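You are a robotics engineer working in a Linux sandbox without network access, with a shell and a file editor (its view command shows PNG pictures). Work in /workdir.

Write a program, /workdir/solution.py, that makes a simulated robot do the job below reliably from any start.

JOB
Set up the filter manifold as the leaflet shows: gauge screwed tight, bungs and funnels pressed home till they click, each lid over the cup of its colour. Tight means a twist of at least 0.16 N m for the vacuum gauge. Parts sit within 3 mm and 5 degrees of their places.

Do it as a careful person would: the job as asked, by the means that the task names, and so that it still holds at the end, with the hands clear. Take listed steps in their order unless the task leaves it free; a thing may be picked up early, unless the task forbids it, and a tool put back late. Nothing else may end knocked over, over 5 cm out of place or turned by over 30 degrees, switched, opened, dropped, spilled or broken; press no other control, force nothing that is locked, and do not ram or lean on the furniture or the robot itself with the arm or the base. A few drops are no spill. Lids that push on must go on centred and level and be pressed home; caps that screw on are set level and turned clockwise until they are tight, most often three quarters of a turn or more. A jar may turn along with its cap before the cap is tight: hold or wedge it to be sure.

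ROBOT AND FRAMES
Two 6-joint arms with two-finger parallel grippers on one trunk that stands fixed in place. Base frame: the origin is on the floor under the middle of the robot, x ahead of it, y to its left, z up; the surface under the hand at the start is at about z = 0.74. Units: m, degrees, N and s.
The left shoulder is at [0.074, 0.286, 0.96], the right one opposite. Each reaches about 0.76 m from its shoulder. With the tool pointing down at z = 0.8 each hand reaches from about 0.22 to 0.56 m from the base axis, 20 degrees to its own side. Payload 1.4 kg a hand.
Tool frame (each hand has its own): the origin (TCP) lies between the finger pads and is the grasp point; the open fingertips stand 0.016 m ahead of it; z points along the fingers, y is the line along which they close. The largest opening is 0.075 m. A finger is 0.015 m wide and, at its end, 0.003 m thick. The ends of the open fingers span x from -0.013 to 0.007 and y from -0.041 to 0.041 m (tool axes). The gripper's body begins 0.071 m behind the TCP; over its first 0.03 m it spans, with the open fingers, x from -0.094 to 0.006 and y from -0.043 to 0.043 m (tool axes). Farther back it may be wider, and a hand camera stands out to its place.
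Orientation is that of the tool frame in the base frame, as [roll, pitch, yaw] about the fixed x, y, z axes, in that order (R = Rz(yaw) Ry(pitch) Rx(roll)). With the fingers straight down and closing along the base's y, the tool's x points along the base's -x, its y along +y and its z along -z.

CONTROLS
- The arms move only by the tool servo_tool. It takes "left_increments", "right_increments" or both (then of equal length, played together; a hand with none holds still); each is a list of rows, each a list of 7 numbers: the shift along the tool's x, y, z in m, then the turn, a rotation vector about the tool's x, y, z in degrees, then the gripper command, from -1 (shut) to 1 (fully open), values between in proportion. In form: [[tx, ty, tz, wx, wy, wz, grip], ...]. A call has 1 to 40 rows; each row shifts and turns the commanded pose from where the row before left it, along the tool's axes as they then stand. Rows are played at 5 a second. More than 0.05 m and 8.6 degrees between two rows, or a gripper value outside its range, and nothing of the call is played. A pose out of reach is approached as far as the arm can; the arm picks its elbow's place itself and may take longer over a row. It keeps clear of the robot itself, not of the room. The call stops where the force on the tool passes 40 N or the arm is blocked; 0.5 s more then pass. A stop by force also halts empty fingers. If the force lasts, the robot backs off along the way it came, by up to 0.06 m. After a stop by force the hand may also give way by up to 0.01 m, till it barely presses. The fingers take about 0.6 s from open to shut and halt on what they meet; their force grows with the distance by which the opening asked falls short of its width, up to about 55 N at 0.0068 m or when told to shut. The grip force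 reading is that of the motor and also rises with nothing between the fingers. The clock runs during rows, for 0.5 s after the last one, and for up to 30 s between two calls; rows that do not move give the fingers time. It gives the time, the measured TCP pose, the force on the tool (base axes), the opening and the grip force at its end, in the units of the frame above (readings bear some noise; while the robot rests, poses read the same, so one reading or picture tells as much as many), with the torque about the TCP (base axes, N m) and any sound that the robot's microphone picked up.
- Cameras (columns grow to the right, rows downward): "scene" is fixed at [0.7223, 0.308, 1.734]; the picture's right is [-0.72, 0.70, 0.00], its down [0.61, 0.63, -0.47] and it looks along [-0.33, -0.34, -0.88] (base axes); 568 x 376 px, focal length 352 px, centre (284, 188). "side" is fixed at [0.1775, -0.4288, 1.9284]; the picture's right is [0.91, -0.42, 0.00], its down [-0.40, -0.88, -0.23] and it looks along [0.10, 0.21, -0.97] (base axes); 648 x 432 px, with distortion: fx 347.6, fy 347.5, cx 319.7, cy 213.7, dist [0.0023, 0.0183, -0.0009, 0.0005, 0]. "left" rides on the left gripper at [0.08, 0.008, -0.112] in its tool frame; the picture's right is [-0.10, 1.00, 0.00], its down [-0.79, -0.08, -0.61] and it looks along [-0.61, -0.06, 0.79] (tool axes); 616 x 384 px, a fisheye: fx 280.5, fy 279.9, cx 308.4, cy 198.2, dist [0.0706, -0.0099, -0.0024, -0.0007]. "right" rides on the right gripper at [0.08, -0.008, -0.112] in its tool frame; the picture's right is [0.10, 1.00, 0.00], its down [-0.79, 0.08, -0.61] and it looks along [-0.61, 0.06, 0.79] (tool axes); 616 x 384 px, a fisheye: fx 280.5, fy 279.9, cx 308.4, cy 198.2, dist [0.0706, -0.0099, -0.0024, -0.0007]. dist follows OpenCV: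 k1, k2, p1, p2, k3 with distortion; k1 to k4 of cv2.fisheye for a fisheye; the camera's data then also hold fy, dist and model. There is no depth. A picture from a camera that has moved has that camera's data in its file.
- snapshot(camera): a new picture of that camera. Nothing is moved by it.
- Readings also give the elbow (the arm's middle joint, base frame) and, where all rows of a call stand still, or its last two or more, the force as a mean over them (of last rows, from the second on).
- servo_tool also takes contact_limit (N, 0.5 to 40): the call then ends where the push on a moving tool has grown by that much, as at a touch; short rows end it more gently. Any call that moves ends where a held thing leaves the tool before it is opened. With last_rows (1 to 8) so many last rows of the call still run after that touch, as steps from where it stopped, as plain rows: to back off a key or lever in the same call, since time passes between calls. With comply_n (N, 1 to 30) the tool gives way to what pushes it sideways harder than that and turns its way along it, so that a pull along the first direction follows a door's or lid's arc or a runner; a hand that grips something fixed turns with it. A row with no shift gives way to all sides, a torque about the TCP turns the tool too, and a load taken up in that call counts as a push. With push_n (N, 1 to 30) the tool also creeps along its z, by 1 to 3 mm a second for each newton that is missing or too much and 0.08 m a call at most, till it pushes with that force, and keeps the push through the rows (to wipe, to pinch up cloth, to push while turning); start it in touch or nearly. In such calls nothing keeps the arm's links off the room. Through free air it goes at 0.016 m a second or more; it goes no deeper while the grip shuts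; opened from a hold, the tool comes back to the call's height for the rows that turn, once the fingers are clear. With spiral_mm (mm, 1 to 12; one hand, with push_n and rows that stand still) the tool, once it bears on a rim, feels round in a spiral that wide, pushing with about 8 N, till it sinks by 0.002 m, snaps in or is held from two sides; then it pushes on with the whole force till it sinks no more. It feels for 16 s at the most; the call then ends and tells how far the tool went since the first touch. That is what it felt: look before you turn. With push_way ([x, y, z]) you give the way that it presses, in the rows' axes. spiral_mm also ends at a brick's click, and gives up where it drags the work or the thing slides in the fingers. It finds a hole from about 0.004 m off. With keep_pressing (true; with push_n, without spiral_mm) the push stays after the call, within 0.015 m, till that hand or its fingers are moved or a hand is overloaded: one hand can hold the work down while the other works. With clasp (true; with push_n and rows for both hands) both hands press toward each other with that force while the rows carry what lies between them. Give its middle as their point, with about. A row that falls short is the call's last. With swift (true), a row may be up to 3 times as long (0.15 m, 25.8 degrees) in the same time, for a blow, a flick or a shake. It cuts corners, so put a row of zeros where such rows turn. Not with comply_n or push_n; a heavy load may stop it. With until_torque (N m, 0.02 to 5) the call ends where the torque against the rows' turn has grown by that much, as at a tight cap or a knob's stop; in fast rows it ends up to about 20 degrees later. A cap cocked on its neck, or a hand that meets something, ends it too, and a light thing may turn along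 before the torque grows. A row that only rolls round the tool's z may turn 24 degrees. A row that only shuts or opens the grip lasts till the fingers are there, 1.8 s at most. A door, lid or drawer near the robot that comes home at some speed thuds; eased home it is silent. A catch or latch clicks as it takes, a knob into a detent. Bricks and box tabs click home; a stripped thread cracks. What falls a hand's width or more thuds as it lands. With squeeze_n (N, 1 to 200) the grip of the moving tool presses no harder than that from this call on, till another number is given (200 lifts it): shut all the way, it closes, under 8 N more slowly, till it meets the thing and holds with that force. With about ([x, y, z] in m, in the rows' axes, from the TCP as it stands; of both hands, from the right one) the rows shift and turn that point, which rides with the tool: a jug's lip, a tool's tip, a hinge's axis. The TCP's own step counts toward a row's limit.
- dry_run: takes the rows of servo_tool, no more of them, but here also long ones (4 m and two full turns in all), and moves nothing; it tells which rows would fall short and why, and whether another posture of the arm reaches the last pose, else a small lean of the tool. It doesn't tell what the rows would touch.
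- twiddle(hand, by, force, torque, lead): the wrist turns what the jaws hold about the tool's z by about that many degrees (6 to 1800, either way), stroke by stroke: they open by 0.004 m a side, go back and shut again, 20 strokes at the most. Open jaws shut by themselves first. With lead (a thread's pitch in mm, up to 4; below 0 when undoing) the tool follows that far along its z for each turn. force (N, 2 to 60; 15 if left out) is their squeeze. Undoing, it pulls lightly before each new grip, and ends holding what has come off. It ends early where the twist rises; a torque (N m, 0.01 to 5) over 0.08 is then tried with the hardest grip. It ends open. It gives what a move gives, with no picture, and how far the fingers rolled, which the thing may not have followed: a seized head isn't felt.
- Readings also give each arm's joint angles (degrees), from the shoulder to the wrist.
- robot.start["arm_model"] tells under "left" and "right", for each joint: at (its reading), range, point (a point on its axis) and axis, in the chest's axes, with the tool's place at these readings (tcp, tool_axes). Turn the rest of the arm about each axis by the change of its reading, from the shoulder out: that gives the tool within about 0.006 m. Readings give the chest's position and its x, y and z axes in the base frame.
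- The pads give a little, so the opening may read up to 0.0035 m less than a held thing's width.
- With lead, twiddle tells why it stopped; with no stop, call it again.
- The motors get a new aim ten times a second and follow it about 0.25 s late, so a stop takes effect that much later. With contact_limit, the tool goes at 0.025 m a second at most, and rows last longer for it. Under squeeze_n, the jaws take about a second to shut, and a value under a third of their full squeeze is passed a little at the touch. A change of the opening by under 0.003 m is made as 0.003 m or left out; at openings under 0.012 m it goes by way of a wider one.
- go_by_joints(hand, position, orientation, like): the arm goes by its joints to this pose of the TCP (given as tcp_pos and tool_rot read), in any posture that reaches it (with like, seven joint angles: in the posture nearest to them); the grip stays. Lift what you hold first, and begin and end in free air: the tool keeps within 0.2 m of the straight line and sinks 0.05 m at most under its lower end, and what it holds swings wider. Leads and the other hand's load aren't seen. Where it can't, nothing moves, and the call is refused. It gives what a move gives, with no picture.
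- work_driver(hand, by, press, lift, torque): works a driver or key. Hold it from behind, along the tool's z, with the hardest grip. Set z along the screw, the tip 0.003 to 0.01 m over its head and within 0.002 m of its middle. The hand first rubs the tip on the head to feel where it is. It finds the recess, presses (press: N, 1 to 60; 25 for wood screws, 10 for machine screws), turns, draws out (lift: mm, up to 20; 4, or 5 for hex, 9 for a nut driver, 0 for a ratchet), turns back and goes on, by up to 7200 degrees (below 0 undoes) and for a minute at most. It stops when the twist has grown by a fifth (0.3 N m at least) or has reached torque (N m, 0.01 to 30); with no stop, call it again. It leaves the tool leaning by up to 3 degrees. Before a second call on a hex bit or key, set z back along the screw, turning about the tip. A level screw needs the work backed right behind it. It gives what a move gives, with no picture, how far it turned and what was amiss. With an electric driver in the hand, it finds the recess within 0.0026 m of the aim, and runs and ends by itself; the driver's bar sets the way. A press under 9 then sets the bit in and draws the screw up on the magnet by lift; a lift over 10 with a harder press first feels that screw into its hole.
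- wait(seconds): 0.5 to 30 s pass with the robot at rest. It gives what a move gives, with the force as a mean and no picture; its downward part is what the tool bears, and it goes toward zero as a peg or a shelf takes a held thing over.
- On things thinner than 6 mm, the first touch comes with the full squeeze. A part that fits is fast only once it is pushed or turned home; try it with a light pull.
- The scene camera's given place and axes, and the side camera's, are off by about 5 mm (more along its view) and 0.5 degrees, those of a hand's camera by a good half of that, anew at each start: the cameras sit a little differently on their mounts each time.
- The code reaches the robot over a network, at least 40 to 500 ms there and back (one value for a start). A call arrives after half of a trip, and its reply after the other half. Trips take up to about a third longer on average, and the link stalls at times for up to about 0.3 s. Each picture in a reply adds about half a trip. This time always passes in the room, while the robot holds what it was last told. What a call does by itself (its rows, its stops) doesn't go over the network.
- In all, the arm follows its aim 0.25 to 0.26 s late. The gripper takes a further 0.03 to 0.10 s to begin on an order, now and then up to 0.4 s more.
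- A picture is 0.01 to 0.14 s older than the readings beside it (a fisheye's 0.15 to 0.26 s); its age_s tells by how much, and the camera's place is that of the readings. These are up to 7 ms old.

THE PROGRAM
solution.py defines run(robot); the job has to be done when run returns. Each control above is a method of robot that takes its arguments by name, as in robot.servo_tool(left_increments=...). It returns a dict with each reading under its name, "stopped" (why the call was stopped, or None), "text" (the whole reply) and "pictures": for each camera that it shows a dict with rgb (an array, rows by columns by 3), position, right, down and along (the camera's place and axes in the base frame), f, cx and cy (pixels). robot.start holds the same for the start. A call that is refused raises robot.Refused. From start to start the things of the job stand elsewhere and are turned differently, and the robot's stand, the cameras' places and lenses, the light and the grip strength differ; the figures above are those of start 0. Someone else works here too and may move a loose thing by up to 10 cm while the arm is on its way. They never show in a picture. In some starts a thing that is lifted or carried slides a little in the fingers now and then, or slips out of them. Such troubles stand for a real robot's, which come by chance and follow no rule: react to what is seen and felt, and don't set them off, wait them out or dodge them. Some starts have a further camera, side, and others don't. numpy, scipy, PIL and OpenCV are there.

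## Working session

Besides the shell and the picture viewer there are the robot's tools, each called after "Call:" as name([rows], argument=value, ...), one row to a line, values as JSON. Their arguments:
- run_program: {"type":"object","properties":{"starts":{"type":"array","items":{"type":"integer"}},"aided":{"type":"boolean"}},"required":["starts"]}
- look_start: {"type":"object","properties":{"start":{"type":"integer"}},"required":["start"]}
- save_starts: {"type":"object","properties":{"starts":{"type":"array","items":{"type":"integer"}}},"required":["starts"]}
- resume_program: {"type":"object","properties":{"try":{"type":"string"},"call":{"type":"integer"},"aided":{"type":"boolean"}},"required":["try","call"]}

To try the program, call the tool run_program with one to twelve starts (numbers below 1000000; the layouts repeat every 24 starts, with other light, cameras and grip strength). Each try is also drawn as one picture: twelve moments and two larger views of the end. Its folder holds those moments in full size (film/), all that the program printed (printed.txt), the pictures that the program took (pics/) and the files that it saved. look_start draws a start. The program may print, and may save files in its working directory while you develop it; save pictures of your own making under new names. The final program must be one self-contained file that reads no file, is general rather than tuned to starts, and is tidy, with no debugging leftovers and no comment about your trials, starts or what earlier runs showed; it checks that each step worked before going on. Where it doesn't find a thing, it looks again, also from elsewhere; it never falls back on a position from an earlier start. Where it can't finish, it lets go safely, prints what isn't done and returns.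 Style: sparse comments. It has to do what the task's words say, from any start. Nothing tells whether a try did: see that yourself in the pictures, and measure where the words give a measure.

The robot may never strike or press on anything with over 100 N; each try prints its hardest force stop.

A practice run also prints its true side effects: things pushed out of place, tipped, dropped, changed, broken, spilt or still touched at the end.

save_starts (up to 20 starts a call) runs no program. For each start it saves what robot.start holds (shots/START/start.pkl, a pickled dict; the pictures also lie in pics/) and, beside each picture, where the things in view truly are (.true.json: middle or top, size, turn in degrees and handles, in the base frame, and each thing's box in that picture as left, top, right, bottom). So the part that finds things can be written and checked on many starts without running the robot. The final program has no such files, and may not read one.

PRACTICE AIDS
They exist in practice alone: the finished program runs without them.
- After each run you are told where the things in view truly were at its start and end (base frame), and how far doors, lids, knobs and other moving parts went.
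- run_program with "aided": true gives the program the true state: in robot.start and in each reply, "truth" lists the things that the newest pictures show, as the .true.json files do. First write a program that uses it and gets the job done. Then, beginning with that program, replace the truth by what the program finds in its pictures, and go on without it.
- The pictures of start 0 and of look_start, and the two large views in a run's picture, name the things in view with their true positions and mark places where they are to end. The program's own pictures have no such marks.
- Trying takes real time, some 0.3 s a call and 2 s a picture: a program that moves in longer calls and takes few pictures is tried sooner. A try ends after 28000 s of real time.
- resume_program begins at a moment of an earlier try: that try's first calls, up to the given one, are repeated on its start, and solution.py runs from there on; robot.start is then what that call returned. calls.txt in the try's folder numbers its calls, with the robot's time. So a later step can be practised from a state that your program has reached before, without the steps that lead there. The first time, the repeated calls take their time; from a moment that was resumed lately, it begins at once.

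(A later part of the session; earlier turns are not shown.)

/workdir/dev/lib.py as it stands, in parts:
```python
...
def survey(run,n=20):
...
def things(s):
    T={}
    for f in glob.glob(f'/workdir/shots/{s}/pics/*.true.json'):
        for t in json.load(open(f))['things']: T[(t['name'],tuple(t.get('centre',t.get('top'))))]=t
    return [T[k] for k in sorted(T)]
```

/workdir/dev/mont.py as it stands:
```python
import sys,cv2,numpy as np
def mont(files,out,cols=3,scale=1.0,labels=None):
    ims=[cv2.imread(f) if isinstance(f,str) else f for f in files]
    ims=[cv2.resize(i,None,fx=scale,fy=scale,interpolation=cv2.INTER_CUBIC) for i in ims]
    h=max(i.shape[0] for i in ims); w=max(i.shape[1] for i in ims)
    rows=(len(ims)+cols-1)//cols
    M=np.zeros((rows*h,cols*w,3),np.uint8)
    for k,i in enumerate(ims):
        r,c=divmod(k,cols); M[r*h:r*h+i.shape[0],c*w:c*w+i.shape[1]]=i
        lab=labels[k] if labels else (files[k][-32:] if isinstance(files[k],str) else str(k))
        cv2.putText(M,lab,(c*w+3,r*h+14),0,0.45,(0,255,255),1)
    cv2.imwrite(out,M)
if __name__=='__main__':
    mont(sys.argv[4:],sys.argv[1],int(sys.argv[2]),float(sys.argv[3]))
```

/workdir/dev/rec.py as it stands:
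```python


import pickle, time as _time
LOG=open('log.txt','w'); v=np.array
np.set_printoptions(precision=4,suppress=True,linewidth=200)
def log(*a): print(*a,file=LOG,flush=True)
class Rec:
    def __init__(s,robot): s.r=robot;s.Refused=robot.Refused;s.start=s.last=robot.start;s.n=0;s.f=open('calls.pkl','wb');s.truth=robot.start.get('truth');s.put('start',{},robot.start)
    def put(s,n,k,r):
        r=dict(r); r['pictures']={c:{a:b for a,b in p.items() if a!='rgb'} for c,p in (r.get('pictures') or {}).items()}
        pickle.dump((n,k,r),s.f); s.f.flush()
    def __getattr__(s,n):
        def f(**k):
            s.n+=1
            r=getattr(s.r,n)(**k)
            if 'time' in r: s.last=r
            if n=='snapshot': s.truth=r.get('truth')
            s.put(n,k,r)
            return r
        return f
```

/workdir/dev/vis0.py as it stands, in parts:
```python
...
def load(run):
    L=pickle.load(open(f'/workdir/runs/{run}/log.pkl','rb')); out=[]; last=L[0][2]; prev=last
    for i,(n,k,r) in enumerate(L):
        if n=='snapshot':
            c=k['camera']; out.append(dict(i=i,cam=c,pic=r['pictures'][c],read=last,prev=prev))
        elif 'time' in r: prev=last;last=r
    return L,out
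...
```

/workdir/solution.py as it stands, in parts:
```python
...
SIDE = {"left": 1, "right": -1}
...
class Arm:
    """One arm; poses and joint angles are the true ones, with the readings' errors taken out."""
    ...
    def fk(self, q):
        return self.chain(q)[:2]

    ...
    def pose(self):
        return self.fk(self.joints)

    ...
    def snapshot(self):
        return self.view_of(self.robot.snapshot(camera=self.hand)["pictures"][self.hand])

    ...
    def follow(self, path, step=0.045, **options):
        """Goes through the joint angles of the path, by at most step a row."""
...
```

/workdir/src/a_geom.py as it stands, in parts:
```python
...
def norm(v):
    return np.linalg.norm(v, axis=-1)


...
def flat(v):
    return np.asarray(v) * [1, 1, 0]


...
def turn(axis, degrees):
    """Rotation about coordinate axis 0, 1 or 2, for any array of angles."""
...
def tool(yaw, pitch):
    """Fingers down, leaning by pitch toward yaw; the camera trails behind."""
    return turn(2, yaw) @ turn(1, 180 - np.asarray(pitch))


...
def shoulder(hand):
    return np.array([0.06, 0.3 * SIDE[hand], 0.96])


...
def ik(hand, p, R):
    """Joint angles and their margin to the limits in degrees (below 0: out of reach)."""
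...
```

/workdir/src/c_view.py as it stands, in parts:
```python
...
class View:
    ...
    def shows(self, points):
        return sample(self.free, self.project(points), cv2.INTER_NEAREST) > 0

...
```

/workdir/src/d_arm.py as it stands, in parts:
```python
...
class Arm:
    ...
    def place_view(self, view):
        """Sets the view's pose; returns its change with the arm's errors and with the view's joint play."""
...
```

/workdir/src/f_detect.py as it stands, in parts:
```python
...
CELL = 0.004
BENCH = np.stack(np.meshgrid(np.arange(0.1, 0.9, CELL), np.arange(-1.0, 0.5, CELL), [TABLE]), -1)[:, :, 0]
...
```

Call:
resume_program(try="012_start0", call=256, aided=true)

```text
start 0: the program ran to its end; ended at 461 s after 61 calls; force stops 0; side effects: fm gauge is still touched; picture: runs/014_start0/film.png
truly, at the start (base frame, m): vacuum manifold middle [0.49, -0.291, 0.78], turned -90.0 degrees; filter support middle [0.44, -0.663, 0.768], turned 84.0 degrees; porous disc middle [0.669, -0.508, 0.745], turned -21.0 degrees; red funnel lid middle [0.27, -0.094, 0.754], turned 87.0 degrees; filter support middle [0.3, -0.707, 0.768], turned 155.0 degrees; porous disc middle [0.622, -0.39, 0.745], turned -45.0 degrees; green funnel lid middle [0.487, 0.159, 0.754], turned -76.0 degrees; filter support middle [0.596, -0.589, 0.768], turned 72.0 degrees; porous disc middle [0.399, -0.651, 0.745], turned 163.0 degrees; blue funnel lid middle [0.334, 0.107, 0.754], turned 166.0 degrees; rubber bung middle [0.564, -0.012, 0.754], turned -9.0 degrees; filter funnel middle [0.617, -0.285, 0.768], turned 69.0 degrees; rubber bung middle [0.286, 0.2, 0.754], turned -140.0 degrees; filter funnel middle [0.73, 0.115, 0.768], turned -15.0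 degrees; rubber bung middle [0.368, -0.242, 0.754], turned -176.0 degrees; filter funnel middle [0.607, -0.169, 0.768], turned -127.0 degrees
truly, at the end (base frame, m): vacuum manifold middle [0.491, -0.29, 0.78], turned -90.0 degrees; filter support middle [0.44, -0.663, 0.768], turned 84.0 degrees; porous disc middle [0.669, -0.508, 0.745], turned -21.0 degrees; red funnel lid middle [0.27, -0.094, 0.754], turned 87.0 degrees; filter support middle [0.491, -0.339, 0.836], turned 177.0 degrees; porous disc middle [0.622, -0.39, 0.745], turned -45.0 degrees; green funnel lid middle [0.487, 0.159, 0.754], turned -76.0 degrees; filter support middle [0.596, -0.589, 0.768], turned 72.0 degrees; porous disc middle [0.399, -0.651, 0.745], turned 163.0 degrees; blue funnel lid middle [0.334, 0.107, 0.754], turned 166.0 degrees; rubber bung middle [0.564, -0.012, 0.754], turned -9.0 degrees; filter funnel middle [0.617, -0.285, 0.768], turned 69.0 degrees; rubber bung middle [0.286, 0.2, 0.754], turned -140.0 degrees; filter funnel middle [0.73, 0.115, 0.768], turned -15.0 degrees; filter funnel middle [0.607, -0.169, 0.768], turned -127.0 degrees; vacuum gauge middle [0.491, -0.415, 0.816], turned -29.0 degrees
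```

```bash
cd /workdir && cat runs/014_start0/log.txt | cut -c1-200 | sed 's/ \+/ /g'
```

```text
7 shut t 395.2 p [ 487.3 -417.1 823.9] yaw -0 pitch 0.4 F [-3.5, 1.5, -0.6] M [-0.04, -0.02, -0.01] gap 0.0469 26.0 
8 turn t 396.8 p [ 487.6 -416.1 823.4] yaw -40 pitch 0.4 F [6.9, -2.3, 3.6] M [0.05, 0.11, 0.05] gap 0.0469 26.1 
9 turn t 398.5 p [ 487.8 -416. 823.6] yaw -80 pitch 0.5 F [5.0, -2.4, 2.5] M [-0.03, -0.07, 0.08] gap 0.0469 26.0 
10 turn t 400.1 p [ 488.9 -415.5 823.3] yaw -119 pitch 0.4 F [4.1, -1.6, 2.0] M [-0.15, -0.1, 0.05] gap 0.0469 25.6 
16 shut t 409.0 p [ 489.8 -417.5 826.6] yaw 0 pitch 0.5 F [3.3, -0.7, 4.4] M [-0.02, 0.11, -0.02] gap 0.0466 26.7 
17 turn t 410.6 p [ 489.6 -417.9 826.3] yaw -39 pitch 0.5 F [5.8, -2.9, 5.7] M [-0.07, -0.02, 0.08] gap 0.0466 27.1 
18 turn t 412.2 p [ 488.6 -418.1 826.2] yaw -80 pitch 0.6 F [7.4, -2.7, 8.0] M [-0.04, 0.53, 0.08] gap 0.0466 27.3 
19 turn t 413.9 p [ 487.9 -417.5 826. ] yaw -119 pitch 0.3 F [4.4, -1.8, 4.1] M [-0.26, -0.02, 0.08] gap 0.0466 26.7 
27 shut t 424.9 p [ 489.1 -418. 825.4] yaw 0 pitch 0.2 F [-4.8, 1.8, 0.1] M [0.0, -0.04, 0.04] gap 0.0471 27.5 
28 turn t 426.5 p [ 488.4 -419.2 824.9] yaw -38 pitch 0.4 F [3.2, -1.6, 3.2] M [0.03, -0.25, 0.34] gap 0.0471 27.7 
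29 turn t 428.0 p [ 488.2 -418.5 825.3] yaw -59 pitch 0.5 F [-6.6, 2.8, -1.7] M [-0.04, -0.06, -0.2] gap 0.0469 26.5 stopped in row 4 (right hand): the torque grew by the amount asked; the commanded 
31 more t 429.3 p [ 488.3 -419. 825.3] yaw -60 pitch 0.6 F [5.1, -3.2, 2.0] M [0.03, 0.01, 0.25] gap 0.0469 26.3 
32 more t 430.4 p [ 487.9 -419.5 825.2] yaw -61 pitch 0.7 F [-7.3, 3.6, -3.0] M [-0.01, -0.29, 0.6] gap 0.0469 26.2 
33 more t 431.4 p [ 488. -420.2 825.5] yaw -64 pitch 0.9 F [2.8, -0.1, 0.7] M [-0.09, -0.05, 0.7] gap 0.0471 27.0 
34 more t 432.4 p [ 488.5 -421. 825.5] yaw -67 pitch 1.4 F [5.0, -2.3, 2.4] M [-0.07, 0.07, 0.63] gap 0.0471 27.5 
 truth vacuum manifold [0.49, -0.291, 0.78] -90.0 0
36 more t 433.8 p [ 487.8 -419.6 825.3] yaw -71 pitch 1.0 F [4.9, -2.3, 2.7] M [-0.05, -0.07, 0.39] gap 0.0469 26.6 
37 more t 435.3 p [ 488.1 -420.3 825.2] yaw -74 pitch 1.0 F [-5.6, 0.9, -2.0] M [0.01, -0.14, 0.43] gap 0.0464 27.2 
38 more t 436.4 p [ 487.8 -420.1 825.1] yaw -76 pitch 1.4 F [2.0, 0.3, 1.1] M [-0.11, 0.19, 0.63] gap 0.0466 27.5 
39 more t 437.4 p [ 487.7 -420.7 825.5] yaw -78 pitch 1.6 F [5.3, -2.3, 1.1] M [-0.14, 0.14, 0.77] gap 0.0466 28.5 
 truth vacuum manifold [0.49, -0.291, 0.78] -90.0 0
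41 more t 438.7 p [ 487.8 -421.8 825.3] yaw -81 pitch 1.5 F [1.2, -0.9, 0.2] M [-0.06, -0.09, 0.73] gap 0.0469 29.4 
42 more t 439.7 p [ 487.8 -422.7 825.8] yaw -85 pitch 1.7 F [4.6, -2.9, 2.4] M [-0.04, 0.12, 0.65] gap 0.0471 29.7 
43 more t 440.8 p [ 487.6 -423.4 825.8] yaw -89 pitch 1.6 F [6.0, -3.5, 1.3] M [-0.04, 0.08, 0.51] gap 0.0466 27.8 
44 more t 441.8 p [ 487.4 -423.8 825.7] yaw -91 pitch 2.0 F [-1.7, -0.6, -0.8] M [0.0, -0.14, 0.53] gap 0.0464 27.1 
 truth vacuum manifold [0.49, -0.291, 0.78] -90.0 0
46 more t 443.1 p [ 487.4 -422.4 826. ] yaw -94 pitch 1.8 F [4.1, -2.9, 1.0] M [-0.09, -0.01, 0.51] gap 0.0464 27.1 
47 more t 444.1 p [ 487.3 -424.1 825.7] yaw -97 pitch 2.0 F [6.0, -3.6, 3.4] M [-0.08, 0.41, 0.73] gap 0.0466 27.6 
48 more t 445.7 p [ 486.6 -424.3 825.4] yaw -102 pitch 1.9 F [0.3, -3.8, 2.2] M [0.01, -0.08, 0.37] gap 0.046 26.0 
49 more t 447.2 p [ 486.3 -425. 825.3] yaw -104 pitch 2.2 F [2.8, -5.2, 2.6] M [0.05, 0.23, 0.46] gap 0.0455 27.3 
 truth vacuum manifold [0.49, -0.291, 0.78] -90.0 0
51 more t 448.5 p [ 485.3 -425.7 825.3] yaw -107 pitch 2.5 F [-3.2, -2.4, -0.1] M [-0.03, -0.16, 0.49] gap 0.0455 25.9 
52 more t 450.1 p [ 484. -427. 825.4] yaw -112 pitch 2.7 F [3.9, -5.4, 4.8] M [0.01, 0.24, 0.23] gap 0.044 25.6 
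53 more t 451.6 p [ 483.1 -427.8 825.4] yaw -114 pitch 2.8 F [0.8, -5.1, 4.3] M [-0.04, -0.03, 0.27] gap 0.0433 26.7 
54 more t 453.2 p [ 481.3 -428.5 825.1] yaw -119 pitch 3.2 F [-7.0, -2.3, 1.9] M [-0.03, -0.1, 0.0] gap 0.0418 26.1 
 truth vacuum manifold [0.49, -0.291, 0.78] -90.0 0
56 more t 455.0 p [ 480.5 -428.7 825. ] yaw -121 pitch 3.3 F [-1.2, -4.8, 4.1] M [0.06, 0.1, 0.07] gap 0.0409 25.7 
57 more t 456.6 p [ 479.6 -429.2 825.1] yaw -124 pitch 3.4 F [-1.1, -5.3, 4.6] M [0.0, 0.05, 0.16] gap 0.04 26.4 
58 more t 459.1 p [ 469.6 -439. 821.8] yaw -128 pitch 7.4 F [1.8, -0.6, 0.9] M [-0.04, 0.07, -0.03] gap 0.0 27.7 stopped in row 2 (right hand): the held thing left the tool; the commanded pose is no
59 more t 460.1 p [ 469.5 -438.7 820.3] yaw -131 pitch 7.3 F [2.7, -2.2, 1.0] M [-0.01, -0.03, 0.04] gap 0.0 27.1 
 truth vacuum manifold [0.491, -0.29, 0.78] -90.0 0
61 more t 461.4 p [ 469.1 -438.6 820.2] yaw -134 pitch 7.2 F [3.0, -2.5, -0.5] M [0.0, 0.04, 0.01] gap 0.0 27.9 
```

```bash
cd /workdir && export OMP_NUM_THREADS=1 OPENBLAS_NUM_THREADS=1 && cat > dev/t15.py <<'E'
exec(open('/workdir/dev/lib.py').read())
arms,views,T=survey('009_start0')
P=np.array([t['centre'] for s in range(24) for t in things(s)])
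SURVEY={"left":((10,0.26,0.95,0,-5),(8,0.47,0.94,-10,12),(-14,0.50,0.97,0,22),(-10,0.40,0.94,-75,5),(-35,0.50,0.93,10,55),(-38,0.49,0.96,0,18),(-55,0.42,0.94,70,8),(-30,0.35,0.95,0,0),(-50,0.25,0.96,0,-3)),
"right":((45,0.25,0.96,0,-3),(42,0.40,0.94,-70,5),(25,0.50,0.97,0,22),(10,0.36,0.95,0,0),(0,0.48,0.93,0,55),(-4,0.50,0.97,0,22),(-25,0.51,0.95,0,20),(-40,0.44,0.95,75,5),(-48,0.48,0.97,0,20),(-28,0.35,0.95,0,0),(-60,0.33,0.97,0,0),(-15,0.23,0.96,0,-3))}
def polar(hand,azimuth,radius,z,yaw,pitch):
    return flat(shoulder(hand))+turn(2,azimuth)@[radius,0,z],tool(azimuth+yaw,pitch)
cov=0;cp=0
for a in arms:
    w=[v for v in views if v.arm is a][0]
    for s in SURVEY[a.hand]:
        q,m=ik(a.hand,*polar(a.hand,*s)); w.joints=q; a.place_view(w); print(a.hand,s,round(float(m)),w.p)
        f=lambda B:w.shows(B)*((w.p[2]-B[...,2])/norm(B-w.p)>.5)*np.clip(.33/norm(B-w.p),0,1.5)**2
        cov=cov+f(BENCH+.02*Z); cp=cp+f(P)
print(np.sort(cp)[:10],np.percentile(cp,[10,50]))
im=cv2.applyColorMap((np.clip(cov/6,0,1)*255).astype(np.uint8),cv2.COLORMAP_JET); im=cv2.resize(im,None,fx=3,fy=3)
for p in P: cv2.circle(im,(int((p[0]-.1)/CELL*3),int((p[1]+1)/CELL*3)),3,(255,255,255),-1)
cv2.imwrite('/workdir/view/m1.png',im.transpose(1,0,2)[::-1,::-1])
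for s in range(24):
    S=pickle.load(open(f'/workdir/shots/{s}/start.pkl','rb')); print(s,S['left_tcp_pos'],S['right_tcp_pos'],S['chest position'])
E
python dev/t15.py
```

```text
left (10, 0.26, 0.95, 0, -5) 14 [0.2458 0.3393 1.0697]
left (8, 0.47, 0.94, -10, 12) 13 [0.423  0.3754 1.0331]
left (-14, 0.5, 0.97, 0, 22) 15 [0.4323 0.2138 1.0438]
left (-10, 0.4, 0.94, -75, 5) 14 [0.4524 0.321  1.0448]
left (-35, 0.5, 0.93, 10, 55) 48 [0.3439 0.0794 0.9272]
left (-38, 0.49, 0.96, 0, 18) 14 [0.3617 0.0725 1.0418]
left (-55, 0.42, 0.94, 70, 8) 13 [ 0.2068 -0.0625  1.0399]
left (-30, 0.35, 0.95, 0, 0) 13 [0.2966 0.1708 1.0628]
left (-50, 0.25, 0.96, 0, -3) 14 [0.1778 0.1696 1.0772]
right (45, 0.25, 0.96, 0, -3) 14 [ 0.1907 -0.1813  1.0769]
right (42, 0.4, 0.94, -70, 5) 14 [0.2743 0.0021 1.0447]
right (25, 0.5, 0.97, 0, 22) 15 [ 0.4106 -0.1458  1.0438]
right (10, 0.36, 0.95, 0, 0) 11 [ 0.3375 -0.2596  1.0625]
right (0, 0.48, 0.93, 0, 55) 51 [ 0.3988 -0.3084  0.9277]
right (-4, 0.5, 0.97, 0, 22) 15 [ 0.4414 -0.3351  1.0438]
right (-25, 0.51, 0.95, 0, 20) 12 [ 0.415  -0.4749  1.0277]
right (-40, 0.44, 0.95, 75, 5) 5 [ 0.3287 -0.6411  1.0543]
right (-48, 0.48, 0.97, 0, 20) 19 [ 0.2984 -0.5774  1.0479]
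right (-28, 0.35, 0.95, 0, 0) 13 [ 0.2947 -0.4343  1.0625]
right (-60, 0.33, 0.97, 0, 0) 10 [ 0.1779 -0.521   1.0826]
right (-15, 0.23, 0.96, 0, -3) 15 [ 0.2088 -0.3486  1.077 ]
[0.8158 1.3371 1.4453 1.8604 1.8738 1.9272 1.9289 2.0016 2.031  2.0376] [3.0175 5.0587]
0 [0.2685, 0.0556, 0.9841] [0.2403, -0.4842, 0.9836] [-0.0001, 0.0002, 0.96]
1 [0.2493, 0.1136, 1.0319] [0.295, -0.1549, 0.9842] [-0.0, 0.0001, 0.96]
2 [0.2804, 0.1806, 1.0241] [0.2852, -0.4229, 0.9806] [-0.0, 0.0, 0.96]
3 [0.2901, 0.1668, 0.9838] [0.2919, -0.4156, 0.9833] [-0.0, 0.0001, 0.9601]
4 [0.2645, 0.0652, 0.9843] [0.3586, -0.2329, 0.9843] [0.0, -0.0001, 0.9601]
5 [0.3324, 0.2119, 0.9851] [0.2733, -0.4425, 0.9847] [0.0, 0.0001, 0.9601]
6 [0.293, 0.1628, 0.9843] [0.2794, -0.4335, 0.983] [-0.0001, 0.0, 0.9599]
7 [0.267, 0.0615, 0.9842] [0.2487, -0.4766, 0.9838] [0.0, 0.0, 0.96]
8 [0.3346, 0.252, 1.0235] [0.2988, -0.397, 0.9839] [-0.0, -0.0, 0.9599]
9 [0.3336, 0.2127, 0.9853] [0.2842, -0.4258, 0.9835] [0.0001, 0.0001, 0.9599]
10 [0.2827, 0.1797, 1.0241] [0.2801, -0.4333, 1.0082] [-0.0, -0.0001, 0.9599]
11 [0.2732, 0.0203, 0.9841] [0.2133, -0.511, 0.9842] [0.0, 0.0, 0.96]
12 [0.2907, 0.1668, 0.9841] [0.2757, -0.4429, 0.9829] [-0.0, -0.0002, 0.9601]
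13 [0.3141, 0.1161, 0.9839] [0.2411, -0.4886, 0.9838] [0.0002, 0.0, 0.9602]
14 [0.2672, 0.0606, 0.9854] [0.2264, -0.4985, 0.9854] [-0.0, 0.0001, 0.96]
15 [0.2739, 0.0181, 0.9842] [0.2999, -0.2917, 0.9838] [-0.0, -0.0002, 0.9601]
16 [0.2664, 0.4515, 0.9826] [0.2525, -0.4698, 0.9832] [-0.0001, 0.0, 0.9601]
17 [0.3292, 0.2161, 0.9843] [0.2893, -0.4156, 0.9828] [-0.0001, 0.0002, 0.9598]
18 [0.2994, 0.1474, 0.9844] [0.3, -0.1458, 0.9844] [-0.0, 0.0002, 0.96]
19 [0.3161, 0.1069, 0.9856] [0.2568, -0.4686, 0.9849] [-0.0, -0.0003, 0.9601]
20 [0.3176, 0.1073, 0.984] [0.2616, -0.4625, 0.9839] [0.0, -0.0001, 0.9598]
21 [0.3041, 0.1374, 0.9843] [0.2545, -0.4711, 0.984] [-0.0001, -0.0002, 0.9601]
22 [0.2732, 0.0238, 0.9842] [0.2194, -0.5075, 0.984] [-0.0001, 0.0001, 0.96]
23 [0.2949, 0.1595, 0.985] [0.2603, -0.4579, 0.9816] [-0.0, -0.0001, 0.9599]
```

View /workdir/view/m1.png

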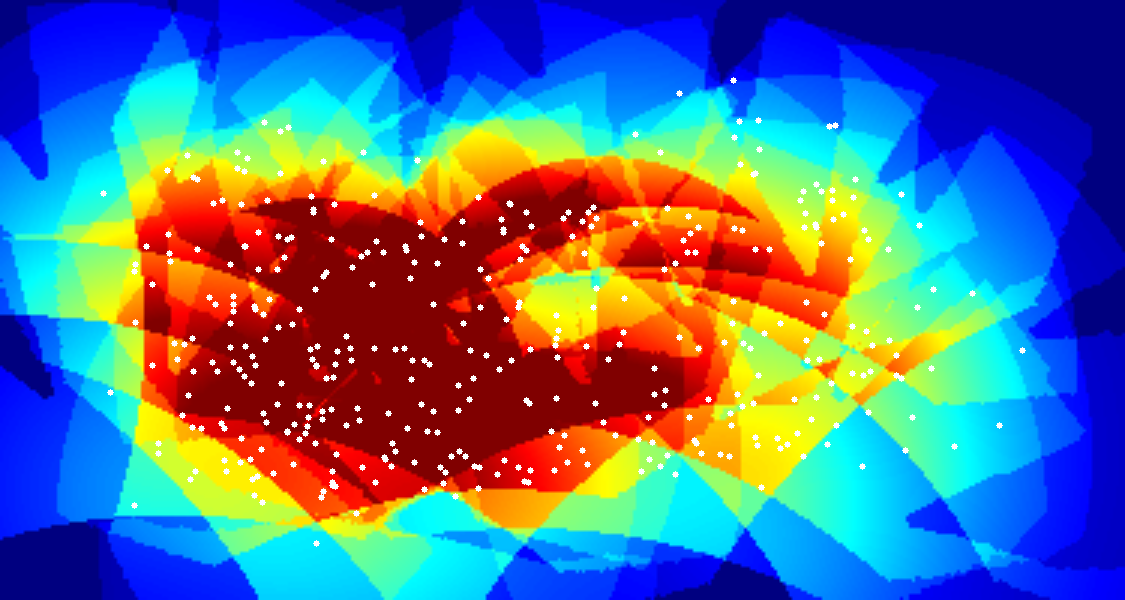

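```bash
cd /workdir && cat > dev/e2.py <<'E'
SURVEY={"left":((10,0.26,0.95,0,-5),(8,0.47,0.94,-10,12),(-14,0.52,0.97,0,24),(-10,0.40,0.94,-75,5),(-35,0.50,0.93,10,55),(-38,0.49,0.96,0,18),(-55,0.42,0.94,70,8),(-30,0.35,0.95,0,0),(-50,0.25,0.96,0,-3)),
"right":((45,0.25,0.96,0,-3),(42,0.40,0.94,-70,5),(25,0.50,0.97,0,22),(10,0.36,0.95,0,0),(0,0.48,0.93,0,55),(-2,0.50,0.97,0,22),(-24,0.56,0.96,0,26),(-35,0.44,0.93,75,5),(-47,0.54,0.97,0,25),(-28,0.35,0.95,0,0),(-60,0.35,0.97,0,3),(-15,0.23,0.96,0,-3))}
def polar(hand,azimuth,radius,z,yaw,pitch):
    return flat(shoulder(hand))+turn(2,azimuth)@[radius,0,z],tool(azimuth+yaw,pitch)
def run(robot):
    rb=Rec(robot); arms=[Arm(rb,h) for h in SIDE]
    def park(a): a.follow([ik(a.hand,*polar(a.hand,49*SIDE[a.hand],.27,1.02,0,10))[0]]); log('park',a.reply['stopped'],'reach' in a.reply['text'])
    park(arms[1])
    for a in arms:
        for s in SURVEY[a.hand]:
            q,m=ik(a.hand,*polar(a.hand,*s)); a.follow([q]); a.snapshot(); log(s,m,(a.pose[0]-a.fk(q)[0])*1000,a.reply['stopped'],'reach' in a.reply['text'])
        park(a)
E
cat src/*.py dev/rec.py dev/e2.py > solution.py
```

```text
(no output)
```

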